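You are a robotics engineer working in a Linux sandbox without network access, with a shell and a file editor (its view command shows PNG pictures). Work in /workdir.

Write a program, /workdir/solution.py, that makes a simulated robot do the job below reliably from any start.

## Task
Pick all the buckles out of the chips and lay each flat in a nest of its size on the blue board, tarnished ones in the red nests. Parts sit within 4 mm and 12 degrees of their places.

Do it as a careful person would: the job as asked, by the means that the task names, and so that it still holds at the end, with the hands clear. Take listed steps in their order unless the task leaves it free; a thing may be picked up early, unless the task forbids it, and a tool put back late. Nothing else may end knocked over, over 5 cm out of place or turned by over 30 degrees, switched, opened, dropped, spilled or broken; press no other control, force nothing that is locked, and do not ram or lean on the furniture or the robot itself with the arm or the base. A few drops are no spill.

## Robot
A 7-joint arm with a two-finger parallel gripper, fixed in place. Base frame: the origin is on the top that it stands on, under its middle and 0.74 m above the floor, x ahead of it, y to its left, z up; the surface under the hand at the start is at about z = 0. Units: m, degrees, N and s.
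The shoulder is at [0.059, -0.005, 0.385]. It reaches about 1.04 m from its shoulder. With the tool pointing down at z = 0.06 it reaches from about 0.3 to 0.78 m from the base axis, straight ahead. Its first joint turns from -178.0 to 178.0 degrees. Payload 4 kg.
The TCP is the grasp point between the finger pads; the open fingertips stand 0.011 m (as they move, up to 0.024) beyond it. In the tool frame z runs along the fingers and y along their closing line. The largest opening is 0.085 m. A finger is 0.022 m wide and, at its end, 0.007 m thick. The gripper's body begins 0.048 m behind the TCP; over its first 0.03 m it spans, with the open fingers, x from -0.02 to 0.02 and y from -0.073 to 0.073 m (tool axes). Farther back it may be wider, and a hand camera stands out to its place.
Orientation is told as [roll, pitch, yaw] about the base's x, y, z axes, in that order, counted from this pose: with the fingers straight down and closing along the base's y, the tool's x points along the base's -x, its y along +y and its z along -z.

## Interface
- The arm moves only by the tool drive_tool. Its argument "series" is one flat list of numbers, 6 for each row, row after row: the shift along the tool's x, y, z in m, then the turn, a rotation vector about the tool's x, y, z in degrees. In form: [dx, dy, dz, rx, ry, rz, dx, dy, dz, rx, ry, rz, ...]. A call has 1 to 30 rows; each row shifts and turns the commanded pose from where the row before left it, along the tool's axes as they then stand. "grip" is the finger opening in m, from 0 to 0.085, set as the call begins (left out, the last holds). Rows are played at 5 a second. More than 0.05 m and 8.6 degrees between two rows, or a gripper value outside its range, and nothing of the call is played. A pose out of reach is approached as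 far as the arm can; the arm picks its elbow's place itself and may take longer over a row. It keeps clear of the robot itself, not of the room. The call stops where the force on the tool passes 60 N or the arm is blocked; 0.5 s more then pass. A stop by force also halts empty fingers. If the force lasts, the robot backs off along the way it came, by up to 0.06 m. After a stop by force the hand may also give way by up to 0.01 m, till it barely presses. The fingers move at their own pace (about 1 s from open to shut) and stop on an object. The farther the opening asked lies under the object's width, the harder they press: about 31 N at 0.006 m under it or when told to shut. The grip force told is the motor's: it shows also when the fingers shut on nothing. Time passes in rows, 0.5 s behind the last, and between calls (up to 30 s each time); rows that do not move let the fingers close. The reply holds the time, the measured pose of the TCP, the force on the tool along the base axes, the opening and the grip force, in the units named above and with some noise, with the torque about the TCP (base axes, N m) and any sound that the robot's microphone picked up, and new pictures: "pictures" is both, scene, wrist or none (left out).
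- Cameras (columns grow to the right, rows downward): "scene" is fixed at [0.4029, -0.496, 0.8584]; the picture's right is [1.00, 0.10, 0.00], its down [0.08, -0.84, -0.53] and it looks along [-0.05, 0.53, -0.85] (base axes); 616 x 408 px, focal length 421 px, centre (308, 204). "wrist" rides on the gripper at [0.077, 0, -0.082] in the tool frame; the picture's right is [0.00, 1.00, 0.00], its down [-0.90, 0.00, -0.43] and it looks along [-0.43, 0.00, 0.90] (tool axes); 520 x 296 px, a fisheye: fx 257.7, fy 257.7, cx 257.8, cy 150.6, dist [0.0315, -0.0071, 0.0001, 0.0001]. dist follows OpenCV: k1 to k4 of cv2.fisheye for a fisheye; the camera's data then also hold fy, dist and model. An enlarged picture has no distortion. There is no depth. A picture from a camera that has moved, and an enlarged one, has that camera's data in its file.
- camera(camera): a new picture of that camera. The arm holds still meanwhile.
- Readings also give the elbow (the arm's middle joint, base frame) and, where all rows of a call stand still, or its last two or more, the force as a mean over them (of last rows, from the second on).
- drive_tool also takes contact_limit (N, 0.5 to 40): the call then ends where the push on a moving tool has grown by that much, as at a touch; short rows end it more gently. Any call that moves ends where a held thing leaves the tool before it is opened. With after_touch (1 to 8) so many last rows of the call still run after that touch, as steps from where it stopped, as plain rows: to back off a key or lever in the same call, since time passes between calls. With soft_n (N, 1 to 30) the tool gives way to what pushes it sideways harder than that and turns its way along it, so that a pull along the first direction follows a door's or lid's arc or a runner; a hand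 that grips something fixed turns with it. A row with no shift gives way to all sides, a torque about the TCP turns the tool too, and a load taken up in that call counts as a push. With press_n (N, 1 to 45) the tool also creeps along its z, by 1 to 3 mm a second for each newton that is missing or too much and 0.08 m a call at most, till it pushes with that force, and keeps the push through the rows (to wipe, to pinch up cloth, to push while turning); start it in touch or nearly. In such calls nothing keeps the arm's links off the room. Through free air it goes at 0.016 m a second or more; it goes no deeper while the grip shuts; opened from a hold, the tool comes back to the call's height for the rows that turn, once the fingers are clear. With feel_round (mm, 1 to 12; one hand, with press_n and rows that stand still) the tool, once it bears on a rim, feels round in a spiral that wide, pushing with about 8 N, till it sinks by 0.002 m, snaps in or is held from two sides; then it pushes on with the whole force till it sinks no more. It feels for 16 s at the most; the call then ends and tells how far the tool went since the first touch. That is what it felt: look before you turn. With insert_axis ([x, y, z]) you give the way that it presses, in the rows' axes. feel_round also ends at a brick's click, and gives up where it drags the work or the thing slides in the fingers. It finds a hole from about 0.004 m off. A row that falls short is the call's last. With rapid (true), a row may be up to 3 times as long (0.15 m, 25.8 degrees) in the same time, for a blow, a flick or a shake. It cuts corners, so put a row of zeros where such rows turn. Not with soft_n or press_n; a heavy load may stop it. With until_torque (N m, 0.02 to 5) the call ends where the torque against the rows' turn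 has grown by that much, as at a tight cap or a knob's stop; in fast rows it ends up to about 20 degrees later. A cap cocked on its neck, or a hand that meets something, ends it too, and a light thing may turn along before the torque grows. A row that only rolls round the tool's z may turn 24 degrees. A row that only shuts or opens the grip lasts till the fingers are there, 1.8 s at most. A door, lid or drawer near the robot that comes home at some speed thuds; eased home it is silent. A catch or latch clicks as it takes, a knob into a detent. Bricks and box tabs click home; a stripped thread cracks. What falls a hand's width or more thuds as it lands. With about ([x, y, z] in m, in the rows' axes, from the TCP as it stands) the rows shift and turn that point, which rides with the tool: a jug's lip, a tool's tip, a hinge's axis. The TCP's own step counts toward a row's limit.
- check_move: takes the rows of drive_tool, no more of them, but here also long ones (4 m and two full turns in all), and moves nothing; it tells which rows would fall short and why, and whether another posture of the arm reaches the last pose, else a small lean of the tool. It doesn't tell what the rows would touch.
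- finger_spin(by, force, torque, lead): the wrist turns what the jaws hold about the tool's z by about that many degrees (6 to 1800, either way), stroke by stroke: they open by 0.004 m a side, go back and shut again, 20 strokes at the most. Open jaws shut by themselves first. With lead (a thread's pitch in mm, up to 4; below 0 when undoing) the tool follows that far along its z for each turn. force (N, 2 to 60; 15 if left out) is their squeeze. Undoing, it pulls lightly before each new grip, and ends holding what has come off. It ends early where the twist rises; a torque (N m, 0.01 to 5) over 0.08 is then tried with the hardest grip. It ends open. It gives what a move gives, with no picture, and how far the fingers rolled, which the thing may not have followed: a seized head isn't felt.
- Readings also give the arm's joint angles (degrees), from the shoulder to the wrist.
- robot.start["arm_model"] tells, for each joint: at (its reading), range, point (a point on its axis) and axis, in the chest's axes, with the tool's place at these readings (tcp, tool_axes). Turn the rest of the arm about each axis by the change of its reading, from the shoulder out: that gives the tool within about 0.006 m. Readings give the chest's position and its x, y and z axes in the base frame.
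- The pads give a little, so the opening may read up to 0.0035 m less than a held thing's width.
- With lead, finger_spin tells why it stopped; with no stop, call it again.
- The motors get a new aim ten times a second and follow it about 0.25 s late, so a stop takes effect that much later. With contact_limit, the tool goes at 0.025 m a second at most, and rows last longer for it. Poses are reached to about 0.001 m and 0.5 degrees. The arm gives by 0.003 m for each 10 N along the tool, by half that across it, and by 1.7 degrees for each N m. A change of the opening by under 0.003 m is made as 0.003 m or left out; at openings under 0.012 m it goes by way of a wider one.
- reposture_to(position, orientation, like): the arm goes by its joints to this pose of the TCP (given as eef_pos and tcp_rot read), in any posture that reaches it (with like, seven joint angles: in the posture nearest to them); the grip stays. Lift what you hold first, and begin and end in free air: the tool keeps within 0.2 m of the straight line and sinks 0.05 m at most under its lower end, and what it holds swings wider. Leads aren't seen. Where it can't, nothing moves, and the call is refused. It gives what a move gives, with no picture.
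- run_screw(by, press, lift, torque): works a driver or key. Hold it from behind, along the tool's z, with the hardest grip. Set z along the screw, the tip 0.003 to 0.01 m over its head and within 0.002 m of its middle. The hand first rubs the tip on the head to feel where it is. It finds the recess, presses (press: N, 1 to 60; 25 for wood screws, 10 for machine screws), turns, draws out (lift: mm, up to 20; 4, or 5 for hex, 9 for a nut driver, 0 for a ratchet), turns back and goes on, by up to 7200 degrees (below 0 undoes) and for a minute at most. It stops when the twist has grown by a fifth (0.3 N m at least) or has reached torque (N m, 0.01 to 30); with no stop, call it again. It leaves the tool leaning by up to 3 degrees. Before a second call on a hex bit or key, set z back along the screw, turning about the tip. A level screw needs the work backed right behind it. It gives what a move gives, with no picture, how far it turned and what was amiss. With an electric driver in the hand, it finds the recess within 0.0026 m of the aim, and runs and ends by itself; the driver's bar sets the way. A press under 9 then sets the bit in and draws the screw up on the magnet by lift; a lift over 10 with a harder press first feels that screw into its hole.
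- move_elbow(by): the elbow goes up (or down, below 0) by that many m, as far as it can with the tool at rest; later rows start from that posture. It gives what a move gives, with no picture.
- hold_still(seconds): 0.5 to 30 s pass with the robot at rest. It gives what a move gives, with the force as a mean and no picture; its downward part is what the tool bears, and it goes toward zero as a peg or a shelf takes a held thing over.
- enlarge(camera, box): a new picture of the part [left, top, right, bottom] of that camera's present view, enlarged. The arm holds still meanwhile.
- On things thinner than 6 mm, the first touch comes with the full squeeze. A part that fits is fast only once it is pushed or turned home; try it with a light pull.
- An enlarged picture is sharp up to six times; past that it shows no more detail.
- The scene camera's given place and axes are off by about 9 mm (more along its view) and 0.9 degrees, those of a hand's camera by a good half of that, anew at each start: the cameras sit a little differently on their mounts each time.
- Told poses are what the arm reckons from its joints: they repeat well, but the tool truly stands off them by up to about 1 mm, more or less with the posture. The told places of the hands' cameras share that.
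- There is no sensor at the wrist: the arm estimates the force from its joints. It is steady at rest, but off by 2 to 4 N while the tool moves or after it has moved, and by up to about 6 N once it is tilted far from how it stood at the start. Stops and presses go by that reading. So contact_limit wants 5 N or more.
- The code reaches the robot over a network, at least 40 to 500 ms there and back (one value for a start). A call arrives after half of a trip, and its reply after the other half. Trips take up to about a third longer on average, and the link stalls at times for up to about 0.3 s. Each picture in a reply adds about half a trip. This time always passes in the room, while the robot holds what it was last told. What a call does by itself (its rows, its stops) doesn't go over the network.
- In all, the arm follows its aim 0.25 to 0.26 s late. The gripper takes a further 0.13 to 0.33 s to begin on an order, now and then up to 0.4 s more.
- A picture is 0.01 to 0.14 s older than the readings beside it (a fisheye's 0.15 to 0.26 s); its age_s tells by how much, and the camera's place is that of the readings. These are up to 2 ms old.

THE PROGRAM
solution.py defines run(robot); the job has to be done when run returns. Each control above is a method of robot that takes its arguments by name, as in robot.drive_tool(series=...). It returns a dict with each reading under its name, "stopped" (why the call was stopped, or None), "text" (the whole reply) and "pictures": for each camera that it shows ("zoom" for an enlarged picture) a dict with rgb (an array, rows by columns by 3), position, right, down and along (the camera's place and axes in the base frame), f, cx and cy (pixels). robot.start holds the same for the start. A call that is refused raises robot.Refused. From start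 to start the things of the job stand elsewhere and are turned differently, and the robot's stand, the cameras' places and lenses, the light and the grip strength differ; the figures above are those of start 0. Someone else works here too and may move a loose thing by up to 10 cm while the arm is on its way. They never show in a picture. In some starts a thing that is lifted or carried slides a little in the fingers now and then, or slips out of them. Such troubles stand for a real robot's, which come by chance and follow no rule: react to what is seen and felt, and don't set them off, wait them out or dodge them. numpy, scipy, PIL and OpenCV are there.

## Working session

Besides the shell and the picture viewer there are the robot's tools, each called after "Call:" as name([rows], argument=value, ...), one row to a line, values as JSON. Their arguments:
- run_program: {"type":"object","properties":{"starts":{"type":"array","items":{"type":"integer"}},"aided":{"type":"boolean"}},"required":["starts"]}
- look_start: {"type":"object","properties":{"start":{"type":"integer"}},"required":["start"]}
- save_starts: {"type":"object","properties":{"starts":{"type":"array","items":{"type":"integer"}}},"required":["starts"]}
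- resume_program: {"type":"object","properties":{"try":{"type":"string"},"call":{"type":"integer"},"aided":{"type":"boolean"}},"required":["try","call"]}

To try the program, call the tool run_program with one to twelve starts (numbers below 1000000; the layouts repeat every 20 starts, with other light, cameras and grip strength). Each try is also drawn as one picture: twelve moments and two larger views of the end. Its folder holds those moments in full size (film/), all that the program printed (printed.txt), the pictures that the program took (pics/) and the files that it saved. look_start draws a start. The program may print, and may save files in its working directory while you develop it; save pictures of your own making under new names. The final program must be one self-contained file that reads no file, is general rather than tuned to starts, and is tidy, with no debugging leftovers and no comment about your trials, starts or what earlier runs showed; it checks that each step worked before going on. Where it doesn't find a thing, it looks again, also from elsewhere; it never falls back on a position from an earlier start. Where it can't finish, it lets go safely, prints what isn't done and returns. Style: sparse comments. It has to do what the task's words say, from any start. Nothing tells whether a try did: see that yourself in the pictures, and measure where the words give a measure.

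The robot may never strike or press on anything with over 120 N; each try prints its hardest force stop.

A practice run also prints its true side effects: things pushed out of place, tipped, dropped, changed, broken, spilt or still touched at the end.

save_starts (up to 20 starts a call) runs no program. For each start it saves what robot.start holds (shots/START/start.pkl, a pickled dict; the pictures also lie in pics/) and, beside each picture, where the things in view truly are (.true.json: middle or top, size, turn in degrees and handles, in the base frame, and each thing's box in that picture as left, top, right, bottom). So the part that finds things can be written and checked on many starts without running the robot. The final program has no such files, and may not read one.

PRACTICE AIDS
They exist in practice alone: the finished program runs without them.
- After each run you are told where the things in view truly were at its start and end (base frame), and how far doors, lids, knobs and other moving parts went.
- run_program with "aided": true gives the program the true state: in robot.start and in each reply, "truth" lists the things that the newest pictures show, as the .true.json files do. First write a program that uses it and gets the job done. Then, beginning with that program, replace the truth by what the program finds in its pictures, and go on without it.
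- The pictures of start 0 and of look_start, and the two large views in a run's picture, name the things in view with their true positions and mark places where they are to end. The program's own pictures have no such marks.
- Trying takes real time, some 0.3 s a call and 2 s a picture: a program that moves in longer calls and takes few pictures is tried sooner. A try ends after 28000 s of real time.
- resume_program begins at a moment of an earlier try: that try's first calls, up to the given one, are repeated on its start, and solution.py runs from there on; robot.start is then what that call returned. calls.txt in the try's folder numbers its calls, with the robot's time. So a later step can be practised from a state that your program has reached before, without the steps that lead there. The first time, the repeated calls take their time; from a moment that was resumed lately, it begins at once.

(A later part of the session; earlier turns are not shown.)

```bash
cd /workdir && cat src/e_buckle.py
```

```text
# ---------------------------------------------------------------- buckles

# Outline and slots of the large buckle in mm: half width, ends along y, corner radii. The tab is at +y.
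CONTOURS = [(22.3, -26.5, 26.5, 8.1, 13.7), (15.2, 6.1, 11.15, 2.2, 2.2),
            (16.3, -4.3, 1.1, 2.2, 2.2), (16.2, -21.3, -9.3, 3.2, 3.2)]
METAL_CONTRAST = 0.035
MAP_STEP = 0.7 * MM
CHIP_TOPS = [(0.015, (0.0052, 0.0056)), (0.0195, (0.0073, 0.0078))]
FORESHORTENINGS = [(1, 1), (0.87, 4), (0.74, 6), (0.6, 9), (0.47, 12)]
FLIPPED = Pose(R=about('y', 180))


class Shape:
    """The edges of a buckle, which is a slightly arched plate."""

    def __init__(self, size):
        loops = [rounded(*contour, 1.8) for contour in CONTOURS]
        flat = np.vstack([points for points, _ in loops])
        normals = np.vstack([n * (1 if i == 0 else -1) for i, (_, n) in enumerate(loops)])
        along = flat[:, 1] / 26.5
        self.scale = SIZES[size][0] / 45
        self.upper = np.c_[flat, 2.4 - 2.0 * along ** 2 - 0.63 * along ** 4] * self.scale
        self.lower = self.upper - 2.7 * self.scale * UP
        self.normals = np.c_[normals, np.zeros(len(flat))]
        self.tangents = np.cross(UP, self.normals)
        self.outer = np.arange(len(flat)) < len(loops[0][0])
        self.metal = self.upper - 1.6 * self.scale * self.normals
        self.rim = np.vstack([self.upper[self.outer], self.lower[self.outer]])


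SHAPES = {size: Shape(size) for size in SIZES}


class Buckle:
    def __init__(self, size, pose):
        self.size, self.pose, self.shape = size, pose, SHAPES[size]
        self.score, self.covered, self.tarnish = 0.0, 0.0, 0.0
        self.tries, self.misses, self.shoves, self.guesses = 0, 0, 0, []
        self.clean = False  # known to be face up and free of chips

    def exposed(self, view):
        """Which edge points the picture could show, and which of them are not under a chip."""
        metal = self.pose(self.shape.metal)
        shown = view.shows(metal) & view.shows(self.pose(self.shape.upper))
        return shown, shown & (view.sample(view.colour('chip'), view.project(metal)) < 0.5)

    def faces(self, view):
        shape = self.shape
        return (shape.upper, shape.lower) if self.pose.local(view.pose.p)[2] > 0 else (shape.lower, shape.upper)

    def edges(self, view):
        near, far = self.faces(view)
        free = self.exposed(view)[1]
        wall = free & ((unit(self.pose.local(view.pose.p) - far) * self.shape.normals).sum(1) > 0.25)
        return np.vstack([near[free], far[wall]]), np.vstack([self.shape.tangents[free], self.shape.tangents[wall]])

    def fit(self, views, reaches, shift=0.003, depth=0.003, tilt=0.2):
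        edges = [(view, view.pose, *self.edges(view)) for view in views]

        def moved(x):
            return Pose(self.pose.p + x[:3], turn(x[3:]) @ self.pose.R)

        def model(x):
            pose = moved(x)
            return [(view, camera, pose(points), tangents @ pose.R.T) for view, camera, points, tangents in edges]

        self.pose = moved(fit_edges(model, np.zeros(6), [shift, shift, depth, tilt, tilt, 0.15],
                                    np.array(reaches) * MM, METAL_CONTRAST))
        return self.judge(views)

    def judge(self, views):
        """Scores the pose from below 0 to about 1 by the edges that the pictures show at it."""
        scores, covered, tarnish = [], [], []
        for view in views:
            shown, free = self.exposed(view)
            tangents = self.shape.tangents[free] @ self.pose.R.T
            near, far = (edge_support(view, self.pose(face[free]), tangents, METAL_CONTRAST) for face in self.faces(view))
            wall = (unit(self.pose.local(view.pose.p)) * self.shape.normals[free]).sum(1) > 0
            support = np.where(wall, np.maximum(near, (near + 2 * far) / 3), near)
            scores.append((1.4 * (support - 0.3).sum() - 0.08 * (shown & ~free).sum()) / max(shown.sum(), 0.7 * len(shown)))
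            covered.append(1 - free.sum() / max(shown.sum(), 1))
            tarnish.append(view.sample(view.colour('tarnish'), view.project(self.pose(self.shape.metal[free]))).mean()
                         if free.any() else 0)
        self.score, self.covered, self.tarnish = np.mean(scores), np.mean(covered), np.mean(tarnish)
        return self

    def at(self, pose):
        moved = copy.copy(self)
        moved.pose = pose
        return moved

    def refit(self, views, **spread):
        return self.at(self.pose).fit(views, (1.5, 1.0, 0.8), **spread).fit(views, (0.6, 0.5, 0.4), **spread)

    def expect(self, seat, short, farthest):
        """Notes that the buckle should lie so far short of the seat, and may lie anywhere up to the farthest."""
        self.pose, self.misses = seat @ resting(short), 0
        self.guesses = [seat @ resting(s) for s in np.arange(-0.002, farthest + 0.007, 0.002)]

    def by_guesses(self, views):
        """The fits that keep to the height and tilt of a guess, which a slanted look could not tell."""
        fits = [(guess, self.at(guess).refit(views, depth=0.0003, tilt=0.03)) for guess in self.guesses]
        return [fit for guess, fit in fits if abs(guess.local(fit.pose.p)[1]) < 1.6 * MM and abs(fit.pose.p[2] - guess.p[2]) < MM]

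    def is_one_of(self, others, view):
        """Whether this is one of the other buckles, taken for nearer to the eye or farther."""
        eye = view.pose.p
        return any(np.linalg.norm(np.cross(other.pose.p - eye, unit(self.pose.p - eye))) < 0.004
                   and abs(self.pose.R[:, 1] @ other.pose.R[:, 1]) > 0.95 for other in others)

    @property
    def laden(self):
        return self.covered > 0.03

    @property
    def steep(self):
        return self.frame.tilt > 35

    @property
    def face_up(self):
        return self.pose.R[2, 2] > 0

    @property
    def frame(self):
        """The pose with z on the side that is up."""
        return self.pose if self.face_up else self.pose @ FLIPPED

    @property
    def kind(self):
        return 'tarnished' if self.size == 'small' and self.tarnish > 0.055 else self.size

    def __repr__(self):  # DEV
        return f'<{self.kind} {(self.pose.p / MM).round(1)} yaw {self.pose.yaw:.1f} tilt {self.pose.tilt:.1f} s {self.score:.2f} c {self.covered:.2f} b {self.tarnish:.2f}>'  # DEV


def direction_field(view, grid):
    """The picture's edges on the grid, as strength times the cosine and sine of twice their direction."""
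    pixels = view.project(grid)
    blur = max(0.5, 0.35 * np.linalg.norm(pixels[1, 0] - pixels[0, 0]))
    image = view.sample(cv2.GaussianBlur(np.log(view.rgb + 20), (0, 0), blur), pixels)
    gy, gx = np.gradient(image, axis=(0, 1))
    field = np.dstack([(gx * gx - gy * gy).mean(2), 2 * (gx * gy).mean(2)])
    energy = (gx * gx + gy * gy).mean(2)
    field /= (energy + 0.15 * cv2.GaussianBlur(energy, (0, 0), 2) + 0.05 ** 2)[..., None]
    return (field * view.shows(grid.reshape(-1, 3)).reshape(*grid.shape[:2], 1)).astype(np.float32)


def flat_tops(view, centre):
    """Rows of x, y, z and a weight on the round tops of upright chips, which a finger cannot push aside."""
    step, rows = 0.4 * MM, []
    x, y, _ = np.moveaxis(floor_grid((0, 0), 0.009, step, 0), -1, 0)
    distance, twice = np.hypot(x, y), 2 * np.arctan2(y, x)
    for height, radii in CHIP_TOPS:
        grid = floor_grid(centre, 0.05, step, height)
        field, cover = direction_field(view, grid), 0
        for radius in radii:
            ring = np.exp(-0.5 * ((distance - radius) / (0.35 * MM)) ** 2)
            score = sum(cv2.filter2D(field[..., i], -1, ring * wave(twice) / ring.sum()) for i, wave in enumerate((np.cos, np.sin)))
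            cover = np.maximum(cover, cv2.dilate(np.clip((score - 0.38) / 0.3, 0, 1) ** 2, (distance < radius).astype(np.uint8)))
        rows.append(np.dstack([grid, cover])[::4, ::4].reshape(-1, 4))
    return np.vstack([part[part[:, 3] > 0.05] for part in rows])


def templates(size, slants):
    """Maps from a buckle's plane to the grid, for all turns and so many steps of foreshortening."""
    squeezes = [(factor, 180 * i / count) for factor, count in FORESHORTENINGS[:slants + 1] for i in range(count)]
    for (factor, direction), yaw in itertools.product(squeezes, range(0, 360, 6 if size == 'small' else 5)):
        along = about('z', direction)[:2, 0]
        yield (np.eye(2) - (1 - factor) * np.outer(along, along)) @ about('z', yaw)[:2, :2]


def poses_for(shape, mapping, centre, eye):
    """The level pose for a plain turn, else the two tilted ones that look like the mapping from the eye."""
    u, factors, vt = np.linalg.svd(mapping)
    level = np.eye(3)
    level[:2, :2] = u @ vt
    if factors[1] > 0.99:
        return [Pose(centre - shape.scale * UP, level)]
    sight, axis = unit(eye - centre), np.r_[u[:, 0], 0]
    facing = turn(swing(UP, sight))
    slant = np.arccos(np.clip(factors[1] * np.sqrt(1 - (sight[:2] @ u[:, 1]) ** 2), 0, 1))
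    return [Pose(centre - shape.scale * UP, facing @ turn(axis * s * slant) @ level) for s in (-1, 1)]


def search(view, centre, half, sizes, known, slants, places, choices):
    """The buckles that the picture shows round the centre beside the known ones, the clearest first."""
    grid = floor_grid(centre, half + 0.036, MAP_STEP, centre[2])
    count, side = len(grid), fft.next_fast_len(len(grid), True)
    coloured = view.sample(np.maximum(view.colour('chip'), view.colour('board') * (slants < 3)), view.project(grid))
    field = direction_field(view, grid) * (1 - cv2.erode(coloured, np.ones((3, 3))))[..., None]
    spectrum = fft.rfft2(cv2.GaussianBlur(field, (0, 0), 0.7).transpose(2, 0, 1), (side, side))
    margin = int(0.036 / MAP_STEP)
    inner = (slice(margin, count - margin),) * 2
    proposals = []
    for size in sizes:
        shape, mappings = SHAPES[size], list(templates(size, max(slants, 2 * (size == 'small'))))
        best, which = np.full((2, count - 2 * margin, count - 2 * margin), -1.0), np.zeros((2, *grid[inner].shape[:2]), int)
        for index, mapping in enumerate(mappings):
            tangents = unit(shape.tangents[:, :2] @ mapping.T)
            column, row = np.round(-shape.upper[:, :2] @ mapping.T / MAP_STEP).astype(int).T
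            stamp = np.zeros((2, side, side), np.float32)
            stamp[:, row, column] = tangents[:, 1] ** 2 - tangents[:, 0] ** 2, -2 * tangents[:, 0] * tangents[:, 1]
            score = fft.irfft2((spectrum * fft.rfft2(stamp)).sum(0), (side, side))[inner] / len(tangents)
            layer = int(np.linalg.det(mapping) < 0.99)
            which[layer][score > best[layer]] = index
            np.maximum(best[layer], score, out=best[layer])
        for scores, indices in zip(best, which):
            for row, column in zip(*np.nonzero((scores == cv2.dilate(scores, np.ones((5, 5)))) & (scores > 0.09))):
                proposals.append((scores[row, column] * (shape.scale / MM) ** 0.5, size,
                                  mappings[indices[row, column]], grid[inner][row, column]))
    proposals.sort(key=lambda proposal: -proposal[0])
    found, tried = [], []
    for _, size, mapping, place in proposals:
        if len(tried) >= places * choices:
            break
        if (sum(apart(place, other) < 0.012 for other in tried) >= choices or any(apart(place, b.pose.p) < 0.006 for b in known)
                or any(b.score > 0.55 and apart(place, b.pose.p) < 0.6 * SIZES[b.size][1] for b in found)):
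            continue
        tried.append(place)
        for pose in poses_for(SHAPES[size], mapping, place, view.pose.p):
            buckle = Buckle(size, pose).fit([view], (1.3, 1.0, 0.8), depth=0.002).fit([view], (0.7, 0.5), depth=0.002)
            found += [buckle] * (not buckle.is_one_of(known, view))
    return distinct(found)


def find_held(view, expected):
    """The buckle in the fingers, which may have slid and swung between the pads."""
    points, tangents = (part[::2] for part in (expected.shape.upper, expected.shape.tangents))
    shifts = np.array([(x, 0, z) for x in range(-8, 9) for z in range(-6, 9, 2)]) * MM @ view.tool.R.T
    seen = expected.exposed(view)[0][::2]
    proposals = []
    for pitch in range(-35, 36, 7):
        pose = Pose(expected.pose.p, turn(view.tool.R[:, 1] * np.radians(pitch)) @ expected.pose.R)
        _, normals = view.outline(pose(points[seen]), tangents[seen] @ pose.R.T)
        strength = view.edge_strength(view.project(pose(points[seen]) + shifts[:, None]), normals)
        support = (strength ** 2 / (strength ** 2 + METAL_CONTRAST ** 2)).sum(1)
        proposals += [(support[i], pose.shifted(shifts[i])) for i in np.argsort(support)[-2:]]
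    poses = [expected.pose] + [pose for _, pose in sorted(proposals, key=lambda proposal: -proposal[0])[:4]]
    return max((expected.at(pose).refit([view], depth=0.002) for pose in poses), key=lambda buckle: buckle.score)


class Stray:
    """A chip, or a buckle on its edge, on the table or board; the pose's x runs along it."""

    def __init__(self, blob, coloured):
        R = min((about('z', yaw) for yaw in range(0, 180, 3)), key=lambda R: np.ptp(blob @ R[:, 1]))
        low, high = (blob @ R).min(0), (blob @ R).max(0)
        self.pose, (self.length, self.width, _) = Pose(R @ (low + high) / 2, R), high - low
        self.outline = self.pose(box_points(np.outer((-0.5, 0.5), (self.length, self.width, 0.008)), 0.004))
        self.coloured = coloured > 0.3
        self.is_chip = self.coloured or self.length < 0.026

    def __repr__(self):  # DEV
        return f'<stray {(self.pose.p / MM).round()} {self.length / MM:.0f}x{self.width / MM:.0f} chip {self.is_chip}>'  # DEV


def strays(view, room, centre, half, buckles):
    """What lies on the table or board round the centre beside these buckles."""
    grid = floor_grid(centre, half, MM, 0.004 + SEAT * (room.board.height(centre[None])[0] > 0))
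    points, pixels, eye, board = grid.reshape(-1, 3), view.project(grid), view.pose.p, room.board.pose
    on_table = eye + (points - eye) * eye[2] / (eye[2] - points[0, 2])
    redness, blueness, blue, chip, value, saturation = (
        view.sample(view.colour(name), pixels).ravel() for name in ('redness', 'blueness', 'blue', 'chip', 'value', 'saturation'))

    def behind(pose, *boxes):
        return hidden(pose.local(eye), pose.local(on_table), boxes)

    over_board = behind(board, box(*np.outer(BOARD_HALF + 0.002, (-1, 1)), (0, BOARD_TOP + 0.002)))
    amid_board = behind(board, box(*np.outer(BOARD_HALF - 0.004, (-1, 1)), (BOARD_TOP - MM, BOARD_TOP)))
    known = ((base_gap(points) < 0.008) | behind(Pose(), BASE_PLATE + [[-0.004], [0.004]]) | behind(board, *BOARD_FITTINGS)
             | behind(room.tray.pose, box(*np.outer(TRAY_HALF + 0.004, (-1, 1)), (0, TRAY_RIM + MM)))
             | behind(room.sheet.pose, box((-0.225, 0.225), (-0.012, 0.1), (-0.02, 0.33))))
    for buckle in buckles:
        if apart(buckle.pose.p, centre) < 1.5 * half + 0.04:
            known |= behind(buckle.pose, np.outer((-0.5, 0.5), SIZES[buckle.size] + 0.005)) & (over_board | (chip < 0.5))
    shown = view.shows(points)
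    table = shown & ~known & ~over_board
    green = abs(redness - (np.median(redness[table]) if table.sum() > 500 else np.inf) + 0.05) < 0.11
    blue = blue > 0.3
    blue &= ~amid_board | (blueness > 0.55 * np.median(np.r_[blueness[blue], 0]))
    plain = ((green & ~amid_board) | (value < 0.2) | (over_board & blue)) & (chip < 0.5)
    for nest in room.board.nests:
        if nest.red:
            plain |= (saturation > 0.3) & behind(board @ Pose(nest.place), box(*np.outer(nest.half + 0.002, (-1, 1)), (0, OVER_WALL)))
    odd = (~known & ~(plain & shown)).reshape(grid.shape[:2]).astype(np.uint8)
    odd = cv2.morphologyEx(cv2.morphologyEx(odd, cv2.MORPH_OPEN, np.ones((2, 2))), cv2.MORPH_CLOSE, np.ones((3, 3)))
    count, labels = cv2.connectedComponents(np.pad(odd, 1, constant_values=1))
    blobs = [labels[1:-1, 1:-1].ravel() == label for label in range(2, count)]
    things = [Stray(points[blob], chip[blob].mean()) for blob in blobs if blob.sum() > 25 and shown[blob].all()]
    return [thing for thing in things if thing.length < 0.075 and thing.width > 1.5 * MM]


def distinct(buckles):
    kept = []
    for buckle in sorted(buckles, key=lambda b: -b.score):
        if all(apart(buckle.pose.p, k.pose.p) > 0.35 * (SIZES[k.size][0] + SIZES[buckle.size][0]) for k in kept):
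            kept.append(buckle)
    return kept
```

```bash
cd /workdir && cat src/f_arm.py
```

```text
# ---------------------------------------------------------------- moving and looking

class Setback(Exception):
    """A step did not work; the job can go on from a new look."""


class Arm:
    def __init__(self, robot, room):
        self.robot, self.room = robot, room
        self.reply = robot.start
        self.mount, self.gains = np.zeros(6), np.ones(3)
        self.held, self.held_width = None, 0.0
        self.way_back = []
        self.random = np.random.default_rng(0)
        self.wound = 180 + self.reply['joint angles'][6]
        self.track_winding()

    @property
    def pose(self):
        R = Rotation.from_euler('xyz', self.reply['tcp_rot'], degrees=True).as_matrix()
        return Pose(self.reply['eef_pos'], R @ DOWN)

    @property
    def tip(self):
        return self.pose((0, 0, fingertip(self.opening)))

    @property
    def opening(self):
        return float(np.clip(self.reply['width'], 0, WIDE_OPEN))

    @property
    def lost(self):
        return self.held is not None and bool(self.opening < self.held_width - 3.5 * MM or self.reply['grip_force'] < 1)

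    def track_winding(self, path=()):
        for pose in [*path, self.pose]:
            self.wound += wrap(winding(pose) - self.wound)

    def follow(self, path, rest=0, grip=None, **options):
        """Drives through the poses; returns why it stopped short, if it did."""
        if grip is not None:
            options['grip'] = float(np.clip(grip, 0, WIDE_OPEN))
        path = [pose for a, b in zip([self.pose, *path], path) for pose in short_steps(a, b)]
        rows = rows_along(self.pose, path) + [[0.0] * 6] * rest
        for i in range(0, len(rows), 30):
            try:
                self.reply = self.robot.drive_tool(series=sum(rows[i:i + 30], []), **options)
            except self.robot.Refused as refusal:
                raise Setback(refusal)
            options.pop('grip', None)
            done = path[i:i + 30]
            misses = [np.linalg.norm(pose.p - self.pose.p) + 0.03 * np.linalg.norm(pose.R - self.pose.R) for pose in done]
            stopped = (self.reply['stopped'] or 'the buckle has slipped out' * self.lost
                       or 'the arm fell short' * bool(done and misses[-1] > 0.01))
            if stopped and done:
                done = done[:int(np.argmin(misses))]
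            self.track_winding(done)
            note('    at', self.pose.p.round(4), self.reply['tcp_rot'], 'h', round(self.wound), 'q', np.round(self.reply['joint angles']).astype(int), 'F', self.reply['force'], 'w', self.reply['width'], self.reply['grip_force'], 'e', ((self.pose.p - [self.pose, *done][-1].p) / MM).round(1), (stopped or '')[:140], '' if stopped or not done or np.linalg.norm(self.pose.p - done[-1].p) < 0.002 else ('SHORT', [(k, str(v)[:150]) for k, v in self.reply.items() if k not in robot_keys(self)]))  # DEV
            if 'thud' in self.reply['text'] or 'sound' in self.reply['text']: note('SOUND', [x for x in self.reply['text'].splitlines() if 'thud' in x or 'sound' in x])  # DEV
            if stopped:
                return stopped
        return None

    def move(self, goal, step=0.03, **options):
        return self.follow(between(self.pose, goal, step, 6), **options)

    def move_through(self, stops, step=0.012, **options):
        return self.follow([p for a, b in zip([self.pose, *stops], stops) for p in between(a, b, step, 6)], **options)

    def back_out(self):
        """Leaves a narrow place by the way noted for it."""
        if self.way_back:
            self.insist(self.move_through(self.way_back))
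            self.way_back = []

    def settle(self, goal, step=0.01, tolerance=0.4 * MM, **options):
        for _ in range(3):
            miss = self.pose.inverse() @ goal
            if np.linalg.norm(miss.p) < tolerance and np.linalg.norm(turn_vector(miss.R)) < 0.006:
                break
            stopped = self.move(goal, step, rest=1, **options)
            if stopped:
                return stopped
        return None

    def skim(self, first, last, slack):
        """Pushes as low as the first pose toward the last, and higher each time that it is stopped short."""
        back = unit((first.p - last.p) * (1, 1, 0))
        for _ in range(3):
            if self.settle(first, MM, 0.35 * MM, contact_limit=6):
                self.move(self.pose.shifted(0.5 * MM * UP), rest=1)
                first = self.pose
            level, height = last.at_height(first.p[2]), self.pose.p[2]
            stopped = self.move_through([level.shifted(0.004 * back), level.shifted(-MM * UP)], 0.002, rest=1, contact_limit=7)
            left, place = max((self.pose.p - last.p) @ back, 0), self.pose
            note('    stroke', round((height - last.p[2]) / MM, 1), 'to', round((place.p[2] - last.p[2]) / MM, 1), 'left', round(left / MM, 1), 'F', round(self.reply['force'] @ back, 1), 'stop' * bool(stopped))  # DEV
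            self.move(place.shifted((0.003 + left * (not stopped)) * back + 1.5 * MM * UP), 0.004, rest=1)
            if left < slack:
                return
            first = Pose(place.p + 0.004 * back, last.R).at_height(max(height + 0.5 * MM, last.p[2]))

    def scrape(self, lowest, shift):
        """Goes down to the pose or presses on what is met before it, and then moves sideways."""
        if self.move(lowest, 0.0015, rest=1, contact_limit=6) or self.pose.p[2] > lowest.p[2] + 0.5 * MM:
            self.move(self.pose.shifted(-0.002 * UP), rest=1)
        self.move(self.pose.shifted(shift), 0.004, contact_limit=15)

    def grip(self, opening):
        return self.follow([], rest=2, grip=opening)

    def close_gently(self, least, step=PINCH):
        """Narrows the fingers step by step until they touch, since a hard grip shoots a chip away."""
        for opening in np.arange(least, self.opening - 3 * MM, step)[::-1]:
            self.grip(opening)
            if self.reply['grip_force'] > 1.5:
                return

    def can_follow(self, path):
        """Asks the controller; long paths are thinned to the rows that it takes."""
        keep = np.unique(np.linspace(0, len(path) - 1, min(len(path), 30)).round().astype(int))
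        try:
            reply = self.robot.check_move(series=sum(rows_along(self.pose, [path[i] for i in keep]), []))
        except self.robot.Refused:
            return False
        if reply.get('would fall short'): note('    check:', str(reply['would fall short'])[:160])  # DEV
        return not reply.get('would fall short')

    def routes(self, goal, end, opening):
        """Free ways to the goal that end with this winding: straight, or through stops that grow from both ends.

        At first they also keep the elbow well ahead, and a load away from the base, where it would be hard to pick up."""
        load = self.held.pose(self.held.shape.rim[::4]) if self.held else np.zeros((0, 3))
        first, last = (self.pose, self.wound), (goal, end)

        def leeway(pose):
            beside = base_gap(pose.at_height(BASE_PLATE[0, 2]).p[None])[0] if self.held else 1
            return np.array([self.room.clearance(pose, opening, load), elbow_lead(pose), beside])

        at_ends = [(pose.p, leeway(pose) - (MM, 0.01, 0.01)) for pose in (self.pose, goal)]

        def free(pose):
            eased = [least + np.array([0.1, 0.2, 0.2]) * np.linalg.norm(pose.p - place) for place, least in at_ends]
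            return within_reach(pose) and (leeway(pose) > np.min([wished, *eased], axis=0)).all()

        def linked(a, b):
            poses = way_between(a, b, 0.018, 4)[:-1]
            return all(map(free, poses[2::4] + poses[::4] + poses[1::2]))

        def reaching(tree, stop):
            near = tree[:1] + sorted(tree[1:], key=lambda branch: effort(branch[-1], stop))[:2]
            return next((branch for branch in near if linked(branch[-1], stop)), None)

        heads, tails = [[first]], [[last]]
        for wished, spreads in (((0.012, 0.13, 0.08), (0.02, 0.05)), ((0.012, 0, -1), (0.03, 0.06, 0.09, 0.12))):
            if linked(first, last):
                yield way_between(first, last)
            for spread in spreads:
                for stop in filter(lambda stop: free(stop[0]), stops_between(first, last, 40, spread, self.random)):
                    head, tail = reaching(heads, stop), reaching(tails, stop)
                    if head and tail:
                        stops = [*head, stop, *tail[::-1]]
                        yield [pose for a, b in zip(stops, stops[1:]) for pose in way_between(a, b)]
                    elif head or tail:
                        (heads if head else tails).append([*(head or tail), stop])

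    def lift_elbow(self, allowed_sag):
        sag = (SHOULDER + high_elbow(self.pose))[2] - self.reply['elbow'][2]
        if sag > allowed_sag:
            with contextlib.suppress(self.robot.Refused):
                self.reply = self.robot.move_elbow(by=float(min(sag, 0.3)))
            note('    elbow', round(sag, 3), 'to', round((SHOULDER + high_elbow(self.pose))[2] - self.reply['elbow'][2], 3), np.round(self.reply['joint angles']).astype(int), self.reply['t'], self.reply['stopped'])  # DEV

    def drive(self, path, grip):
        """Follows a route in stages and lifts the elbow where it sags, so that the forearm keeps off the card and the walls."""
        sheet = self.room.sheet
        while path:
            close = [elbow_lead(pose) < 0.13 or bool(sheet and sheet.gap(wrist_of(pose)[None])[0] < 0.1) for pose in path[:12]]
            count = max(3, np.argmax(close)) if any(close) else 12
            self.insist(self.follow(path[:count], int(count >= len(path)), grip))
            path, grip = path[count:], None
            self.lift_elbow(0.02 if any(close) else np.clip(0.4 * self.room.gap(np.array([self.reply['elbow']]))[0], 0.04, 0.18))

    def inch(self, path, grip):
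        """Follows a route in short stages with the elbow lifted before each, as far as the arm can."""
        note('  INCH')  # DEV
        for i in range(0, len(path), 4):
            self.lift_elbow(0.01)
            if not self.can_follow(path[i:i + 4]):
                return False
            self.insist(self.follow(path[i:i + 4], 0, grip))
        self.lift_elbow(0.01)
        return True

    def travel(self, goal, then=(), grip=None, persist=False):
        """Goes to the goal if there is a way from which the arm can go on through the further poses."""
        onward = [pose for a, b in zip([goal, *then], then) for pose in between(a, b, 0.03, 8)]
        ends = [end for end in winding(goal) + np.array([-360, 0, 360]) if -25 < end < 400]
        refused = []
        for end in sorted(ends, key=lambda end: abs(end - self.wound) + 8 * max(0, 25 - end) + 5 * max(0, end - 365)):
            for path in itertools.islice(self.routes(goal, end, self.opening if grip is None else grip), 2):
                if self.can_follow(path + onward):
                    self.drive(path, grip)
                    return True
                refused.append(path)
        return bool(persist and refused) and self.inch(refused[0], grip) and self.can_follow([goal, *onward])

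    def reach(self, options):
        """Of pairs of a journey and its purpose, makes the first journey that has a way, if need be from the plain posture."""
        tried = []
        for journey, purpose in options:
            if self.travel(*journey, persist=len(tried) % 4 == 0):
                return purpose
            tried.append((journey, purpose))
        if tried:
            self.straighten()
        return next((purpose for journey, purpose in tried if self.travel(*journey)), None)

    @property
    def flipped(self):
        joints = self.reply['joint angles']
        return joints[1] < 0 or abs(joints[2]) > 110 or abs(joints[4]) > 90

    def straighten(self):
        """Takes the plain posture again, high over the tray."""
        joints = self.reply['joint angles']  # DEV
        place, heading = self.room.tray.pose((0, -0.03, 0.27)), lean_and_heading(self.pose.R)[1]
        if any(self.travel(Pose(place, aimed(heading + turn_by))) for turn_by in (0, 90, -90)):
            side = float(bearing(place - SHOULDER))
            with contextlib.suppress(self.robot.Refused):
                self.reply = self.robot.reposture_to(position=place.tolist(), orientation=[0, 0, wrap(side + 180)],
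                                                     like=[side, 20, 0, 110, 0, 50, 0])
                self.wound = 180
            self.track_winding()
        note('STRAIGHTEN', np.round(joints), np.round(self.reply['joint angles']), self.reply['stopped'])  # DEV

    @staticmethod
    def insist(stopped):
        if stopped:
            raise Setback(stopped)

    def view_by(self, control, name, **arguments):
        """A wrist picture, taken once the arm has come to rest."""
        self.reply = self.robot.hold_still(seconds=0.5)
        reply = control(camera='wrist', **arguments)
        self.shot = reply  # DEV
        return View(reply['pictures'][name], self.pose, self.opening, self.mount, self.gains)

    def wide_view(self):
        return self.view_by(self.robot.camera, 'wrist')

    def close_view(self, point, radius):
        """An enlarged wrist picture of a ball round the point."""
        lens = View(self.robot.start['pictures']['wrist'])
        camera = self.pose @ CAMERA
        half = int(np.clip(lens.f * np.arctan(radius / np.linalg.norm(point - camera.p)), 44, lens.size[1] // 2))
        x, y = np.clip(lens.project(point, camera), half, lens.size - half).astype(int).tolist()
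        return self.view_by(self.robot.enlarge, 'zoom', box=[x - half, y - half, x + half, y + half])

    def viewpoints(self, point, distance, heading=None, slant=0.0):
        """Tool poses that show the point above the fingers; slant is the wished angle from straight down."""
        heading = lean_and_heading(self.pose.R)[1] if heading is None else heading
        sight = CAMERA.R @ about('x', 10)[:, 2]
        options = sorted((abs(change) + 3 * abs(extra) + 200 * (scale - 1), change, extra, scale)
                         for change in range(-180, 180, 15) for extra in (0, -10, 10, 20, 30, 45, 60, -20, -30)
                         for scale in (1, 1.25, 1.6))
        for lead, (_, change, extra, scale) in itertools.product((0.13, 0.06), options):
            R = aimed(heading + change, 15.5 - slant - extra)
            tool = Pose(point - R @ (CAMERA.p + sight * distance * scale), R)
            if (within_reach(tool) and elbow_lead(tool) > lead and 10 < winding(tool)
                    and self.room.clearance(tool, WIDE_OPEN) > 0.015
                    and not hidden(tool(CAMERA.p), point + 0.02 * np.r_[np.eye(3)[:2], -np.eye(3)[:2]], [BASE_PLATE]).any()):
                yield tool

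    def face(self, point, distance, heading=None, slant=0.0):
        for tool in itertools.islice(self.viewpoints(point, distance, heading, slant), 0, 40, 4):
            try:
                if self.travel(tool, grip=WIDE_OPEN):
                    return
            except Setback:
                self.lift_elbow(0.01)
        raise Setback('no place to look from')

    def look_at(self, point, distance, radius, heading=None, slant=0.0):
        self.face(point, distance, heading, slant)
        return self.close_view(point, radius)
```

```bash
cd /workdir && cat src/g_grip.py
```

```text
# ---------------------------------------------------------------- grips

FAR_WALL = 0.0332
SHORTFALLS = np.array([0, 5, 8, 11, 14, 23, 26, 29, 36, 40, 44]) * MM


class Grip:
    """Where the hand stands in a frame in which a buckle lies so; a rough grip may miss its widest points a little.

    The fingers close across the heading; their deepest point lies along it from the middle, and sink lower."""

    def __init__(self, size, heading, lean, along, sink, lie=np.eye(3), rough=False):
        rim, R = SHAPES[size].rim @ lie.T, aimed(heading, lean)
        self.size, self.heading, self.lean, self.along, self.sink, self.rough = size, heading, lean, along, sink, rough
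        across = rim @ R[:, 1]
        self.width = np.ptp(across) + 0.25 * MM
        tip = fingertip(self.width)
        deepest = about('z', heading) @ (along, 0, -sink) + R[:, 1] * (across.max() + across.min()) / 2
        self.tool = Pose(deepest - R @ (-PAD * np.clip(lean / 25, -1, 1), 0, tip), R)
        local = self.tool.local(rim)
        depth = np.minimum(PAD - abs(local[:, 0]), tip - local[:, 2])
        slack = 1.2 * MM if rough else 0.2 * MM
        sides = [across > across.max() - slack, across < across.min() + slack]
        self.bite = min(depth[side].max() for side in sides)
        self.span = min((depth[side] > 0.2 * MM).sum() for side in sides) * 0.9 * SHAPES[size].scale

    def fits(self, opening):
        return -1.6 * MM - PLAY * self.rough < opening - self.width < 1.6 * MM

    @property
    def weakness(self):
        return (max(0, 3.5 - self.bite / MM) + 0.25 * max(0, 8 - self.span / MM)
                + (abs(self.along) / SIZES[self.size][1] * 3) ** 2)

    def __repr__(self):  # DEV
        return f'<grip {"ROUGH " * self.rough}h {self.heading:.0f} lean {self.lean:.0f} along {self.along / MM:.1f} sink {self.sink / MM:.1f} bite {self.bite / MM:.1f} span {self.span / MM:.1f}>'  # DEV


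def ways_out(room, tool, openings):
    """Poses through which the hand gets from just above the board into free air, the farthest first."""
    beyond = BASE_PLATE[1, :2] - tool.p[:2]
    for back in (UP, -tool.R[:, 2], unit(-tool.R[:, 2] * (1, 1, 0)), np.eye(3)[beyond.argmin()]):
        for reach in (0.04, 0.025):
            way = [tool.shifted(reach * back + 0.01 * UP), tool.shifted(reach * back), tool.shifted(reach / 3 * back)]
            if all(room.admits(pose, *openings) for pose in way):
                return way[:2]
    return None


def way_down(room, tool, *openings):
    """Poses through which the hand gets from free air to just above this one, or None."""
    if not room.admits(tool, *openings):
        return None
    up = unit(UP - tool.R[:, 1] * tool.R[2, 1])
    way = [tool.shifted(lift * up) for lift in (0.035, 0.02, 0.012, 0.007)]
    if all(room.admits(pose, *openings) for pose in way[:3]):
        return way[:2]
    near = next((pose for pose in way[2:] if room.admits(pose, *openings)), None)
    out = near and ways_out(room, near, openings)
    return out and [*out, near]


class Placement:
    """How a hand that holds a buckle so brings it to a nest, or short of it where the base plate is in the way."""

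    def __init__(self, room, nest, hold, width, short=0.0):
        self.nest, self.short, self.way = nest, short, None
        seated = room.board.pose @ nest.seat @ Pose((0, short, 0)) @ hold.inverse()
        openings = (width, width + PLAY)
        tips = seated(np.vstack([Hand.at(opening).tips for opening in openings]))
        self.clear = max(WALL_TOP - tips[:, 2].min(), WALL_TOP - REST) + 1.2 * MM
        self.drop = max(room.rise(tips), (WALL_TOP - REST) * (short > 0), 0) + 0.4 * MM
        near, release = seated.shifted(self.clear * UP), seated.shifted(self.drop * UP)
        if room.admits(near, width) and room.admits(release, *openings):
            out = ways_out(room, near, openings)
            if out:
                self.way = [*out, near, release]
                tightest = min(room.body_gap(tool, width + PLAY) for tool in self.way)
                self.cost = (self.drop / 0.003 + (short > 0) * 5 + (short > 0.032) * 1 + short / 0.008
                             + max(0, 0.006 - tightest) / MM)


def best_placement_in(room, nest, hold, width):
    """The cheapest placement, or None. Only small buckles are laid short: they bridge the walls."""
    options = []
    for short in SHORTFALLS if nest.size == 'small' else [0]:
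        placement = Placement(room, nest, hold, width, short)
        options += [placement] * bool(placement.way)
        if options and (len(options) == 3 or options[0].cost < 7):
            break
    return min(options, key=lambda option: option.cost, default=None)


def diagonals(size):
    rim = SHAPES[size].upper[:, :2]
    spans = rim[:, None] - rim[None]
    longest = spans.reshape(-1, 2)[np.linalg.norm(spans, axis=2).argmax()]
    return [sign * bearing(longest) + side for sign in (1, -1) for side in (90, -90)]


def table_grips(size):
    """The grips that can be taken of a buckle on the table, the firmest first."""
    half, sink = SIZES[size][1] / 2, SIZES[size][2] / 2
    grips = [Grip(size, heading, lean, along * half, sink) for heading in (90, 270, 0, 180)
             for lean in (0, 35, 40, 44, 47, 50, 54, 58, 62) for along in np.arange(-0.375, 0.55, 0.125)]
    grips += [Grip(size, heading + off, lean, 0, sink) for heading in diagonals(size) for off in (-4, 0, 4)
              for lean in range(39, 64, 4)]
    return sorted((grip for grip in grips if grip.bite > 1.1 * MM), key=lambda grip: grip.weakness)


def nest_grips(room, nest):
    """The table grips with which a buckle gets to the nest, the best first, with their costs."""
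    if nest.grips is None:
        options = []
        for grip in table_grips(nest.size):
            if len(options) > 5 and grip.weakness > min(cost for cost, _ in options) + 1:
                break
            placement = best_placement_in(room, nest, grip.tool.inverse(), grip.width)
            if placement:
                options.append((grip.weakness + placement.cost + max(0, grip.lean - 50) / 10, grip))
        nest.grips = sorted(options, key=lambda option: option[0])[:12]
        note('grips for', nest.kind, (nest.place[:2] / MM).round(), [(round(c, 1), g) for c, g in nest.grips[:1]])  # DEV
    return nest.grips


def square_grips(room, buckle):
    """Grips across a buckle's sides or ends, with the tool's pose, how far it leans more than the buckle, and a cost."""
    frame, (_, length, thickness) = buckle.frame, SIZES[buckle.size]
    for heading in (90, 270, 0, 180):
        down = -frame.R[2] @ about('z', heading)
        upright = np.degrees(np.arctan2(-down[0], -down[2]))
        for extra, along, sink in itertools.product((0, 15, 30, 45, 60), np.arange(-0.75, 0.8, 0.125), (-1.5, 0, 1, 2.5)):
            grip = Grip(buckle.size, heading, upright + extra, along * length / 2, thickness / 2 + sink * MM)
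            tool = frame @ grip.tool
            rise = room.rise(tool(Hand.at(grip.width + PLAY).tips)) if grip.bite > 1.1 * MM else np.inf
            if rise < 1.2 * MM:
                cost = 4 * abs(tool.R[2, 1]) + 1.5 * (heading % 180 == 0) + 0.3 * (heading == 270) + 0.3 * abs(along) + 2 * (sink < 0)
                yield grip, tool.shifted(max(rise - 0.3 * MM, 0) * UP), extra, cost


def rough_grips(room, buckle):
    """The same for grips from any side that close level, as deep as the ground allows or less."""
    level, size = Pose(buckle.pose.p, about('z', buckle.frame.yaw)), buckle.size
    lie = level.R.T @ buckle.pose.R
    depth = 0.5 * MM - (buckle.shape.rim @ lie[2]).min()
    for heading, lean, along in itertools.product(range(0, 360, 15), (0, 25, 45, 62), np.linspace(-0.4, 0.4, 9) * SIZES[size][1]):
        deepest = Grip(size, heading, lean, along, depth, lie, True)
        if deepest.bite > 1.5 * MM:
            tips = (level @ deepest.tool)(Hand.at(deepest.width + PLAY).tips)
            for rise in np.arange(max(room.rise(tips), 0), depth + 2 * MM, 3 * MM):
                grip = Grip(size, heading, lean, along, depth - rise, lie, True)
                if grip.bite > 1.5 * MM:
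                    yield grip, level @ grip.tool, lean, 4


def under_fingers(rows, tool, width):
    """Of rows of x, y, z and a weight, the weights of those that the fingers meet as they come down and close."""
    fingers = [box((-PAD, PAD), s * (width / 2 + np.array([0, 0.011])), (-0.02, fingertip(width))) for s in (-1, 1)]
    return rows[hidden(tool.local(tool.p - 9 * UP), tool.local(rows[:, :3]), fingers), 3]


def pick_grips(room, buckle, views, others):
    """The grips for a buckle wherever it lies, the best first, each with the tool's pose."""
    place, options = buckle.pose.p, []
    in_tray = room.tray.holds(place)
    wished = 45 * (buckle.laden and not in_tray)  # a leaning grip can tip a lodged chip out
    grid = floor_grid(place, 0.07, MM, 0.012)
    chips = 0.25 * in_tray + colour_map(views, 'chip', grid)[0]
    seen = np.vstack([flat_tops(views[-1], place)[:None if in_tray else 0],
                      *(np.insert(other.pose(other.shape.rim[::3]), 3, 0.4, 1) for other in others if apart(other.pose.p, place) < 0.09)])
    for grip, tool, lean, cost in itertools.chain(square_grips(room, buckle), rough_grips(room, buckle)):
        soles = tool(Hand.at(grip.width + PLAY).soles)
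        column, row = ((soles - grid[0, 0])[:, :2] / MM).astype(int).clip(0, len(grid) - 1).T
        wading = (chips[row, column] * np.maximum(CHIP_TOP - soles[:, 2], 0)).mean() / MM
        met = under_fingers(seen, tool, grip.width)
        risk = met.max(initial=0) + 0.02 * met.sum() + under_fingers(room.snags, tool, grip.width).sum()
        cost += grip.weakness + 0.5 * wading + 12 * risk + abs(lean - wished) / (20 - wished / 3)
        options.append((cost, risk, grip, tool))
    taken = set()
    for cost, risk, grip, tool in sorted(options, key=lambda option: option[0]):
        if (grip.heading, grip.lean) not in taken and room.admits(tool, grip.width, grip.width + PLAY):
            taken.add((grip.heading, grip.lean))
            note('  option', round(cost, 1), 'risk', round(risk, 2), 'of', len(options))  # DEV
            yield grip, tool


def push_ways(room, outline, shift):
    """Ways on which the shut fingers come down behind a thing and have room to push it so far."""
    ahead, hand, top = unit(shift), Hand.at(0), outline[:, 2].max()
    stances = [(turn_by, lean) for lean in (0, 30, 62) for turn_by in (0, 180, 90, -90, 45, -45, 135, -135)
               if not (lean == 30 and abs(turn_by) > 90 or lean == 62 and abs(turn_by) < 90)]
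    for turn_by, lean in stances:
        R = aimed(bearing(shift) + turn_by, lean)
        foot = R @ (-PAD * (lean > 0), 0, fingertip(0))
        points = np.vstack([hand.tips, hand.fingers]) @ R.T - foot
        front = (points[points[:, 2] < np.ptp(outline[:, 2]) + MM] @ ahead).max()
        run_up = outline.mean(0) @ ahead - (outline @ ahead).min() + front + 0.003
        first = Pose((outline.mean(0) - run_up * ahead) * (1, 1, 0) - foot, R)
        last = first.shifted(shift + 0.003 * ahead)
        rise = max(room.rise(hand.tips @ R.T + place) for place in np.linspace(first.p, last.p, 10)) + 0.3 * MM
        first, last = first.shifted(rise * UP), last.shifted(rise * UP)
        way = rise < top - 1.5 * MM and room.admits(last, 0) and way_down(room, first, 0)
        if way:
            yield [*way, first, last]


def drag_ways(room, outline, shift):
    """Ways on which the shut fingers come down on a thing, best with a corner that catches in a slot, and draw it so far."""
    frame, tips = about('z', bearing(shift)), Hand.at(0).tips
    spots = [(0, 0), (5, 0), (10, 0), (5, 7), (5, -7)]
    stances = [(lean, roll) for roll in (20, -20, 0) for lean in (30, 45, 62)] + [(0, 0)]
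    for spot, (lean, roll), turn_by in itertools.product(spots, stances, (0, 45, -45, 90, -90, 180)):
        R = aimed(bearing(shift) + turn_by, lean) @ about('z', roll)
        foot = R @ tips[tips @ R[2] < (tips @ R[2]).min() + 1e-5].mean(0)
        first = Pose(outline.mean(0) + frame @ (*spot, 0) * MM - foot, R)
        last = first.shifted(shift)
        if all(room.rise(first.shifted(s * shift)(tips)) < MM for s in np.linspace(0, 1, 7)) and room.admits(last, 0):
            way = way_down(room, first, 0)
            if way:
                yield [*way, first, last]


def flat_lean(hold):
    """The lean of the hand at which a buckle held so lies level."""
    return np.degrees(np.arctan2(hold.R[0, 2], -hold.R[2, 2]))


def stroke_for(lying, size):
    """Where a push on a buckle that lies so in a nest's frame meets it and ends, and which way it faces."""
    (width, half, _), yaw = SIZES[size] / 2, np.radians(lying.yaw)
    middle = lying.p[0] - np.clip(0.6 * (lying.p[0] - half * yaw), -1.5 * MM, 1.5 * MM)
    lying = Pose((middle, *lying.p[1:]), lying.R)
    if abs(lying.yaw) > 9 and lying.p[1] < 0.01:  # its front corner is caught beside the nest
        side = -np.sign(yaw)
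        corner = lying((0.78 * side * width, 0.88 * half, 0))
        return corner, corner - (0.006 * side, MM, 0), -45 * side
    tail, front = lying((0, half, 0)), lying((0, -0.8 * half, 0))
    contact = tail + (np.clip(half * yaw + 0.5 * front[0], -0.005, 0.005), 0, 0)
    if tail[1] > FAR_WALL + 1.5 * MM:
        depth = max(tail[1] - 0.016, FAR_WALL - 0.5 * MM)
    else:
        depth = tail[1] - 0.0085 if lying.p[1] > 0.0125 else half - 2.5 * MM
    return contact, np.array([contact[0] + np.clip(0.5 * (front[0] - tail[0]), -0.003, 0.003), depth, 0]), 0


def shove_ways(room, start, end, facing):
    """Poses that bring the shut fingertips' leading edge from the start to the end, as near that facing as can be."""
    ways = []
    for skew, lean in itertools.product(range(-60, 61, 3), (45, 50, 55, 58, 61, 63, 65, 66, 67, 68)):
        R = aimed(room.board.pose.yaw + 90 + skew, lean)
        lead = R @ (0.003 - PAD, 0.0045 * np.clip((skew - facing) / 6, -1, 1), fingertip(0))
        lead[2] = R[2] @ (-PAD, 0, fingertip(0))
        first, last = Pose(start - lead, R), Pose(end - lead, R)
        if room.admits(last, 0) and room.admits(first, 0):
            tightest = min(room.body_gap(pose, 0) for pose in (first, last))
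            ways.append((abs(skew - facing) + abs(lean - 60) / 3 + 4 * max(0, 6 - tightest / MM), len(ways), first, last))
    for _, _, first, last in sorted(ways):
        above = first.shifted((OVER_WALL + 0.002 - start[2]) * UP)
        out = ways_out(room, above, (0,))
        if out:
            yield [*out, above, first, last]


def resting(short):
    """How a buckle lies that is so far short of its seat: seated, tipped in, or across the walls."""
    shorts = np.array([2.4, 2.5, 12, 18.5, 19.5, 26, 44]) * MM
    lift, tilt = np.interp(short, shorts, (0, 3.7, 4.2, 5.6, 6, 6, 5)), np.interp(short, shorts, (0, 12, 14, 18, 4, 0, -5))
    return Pose((0, short, lift * MM), about('x', tilt))
```

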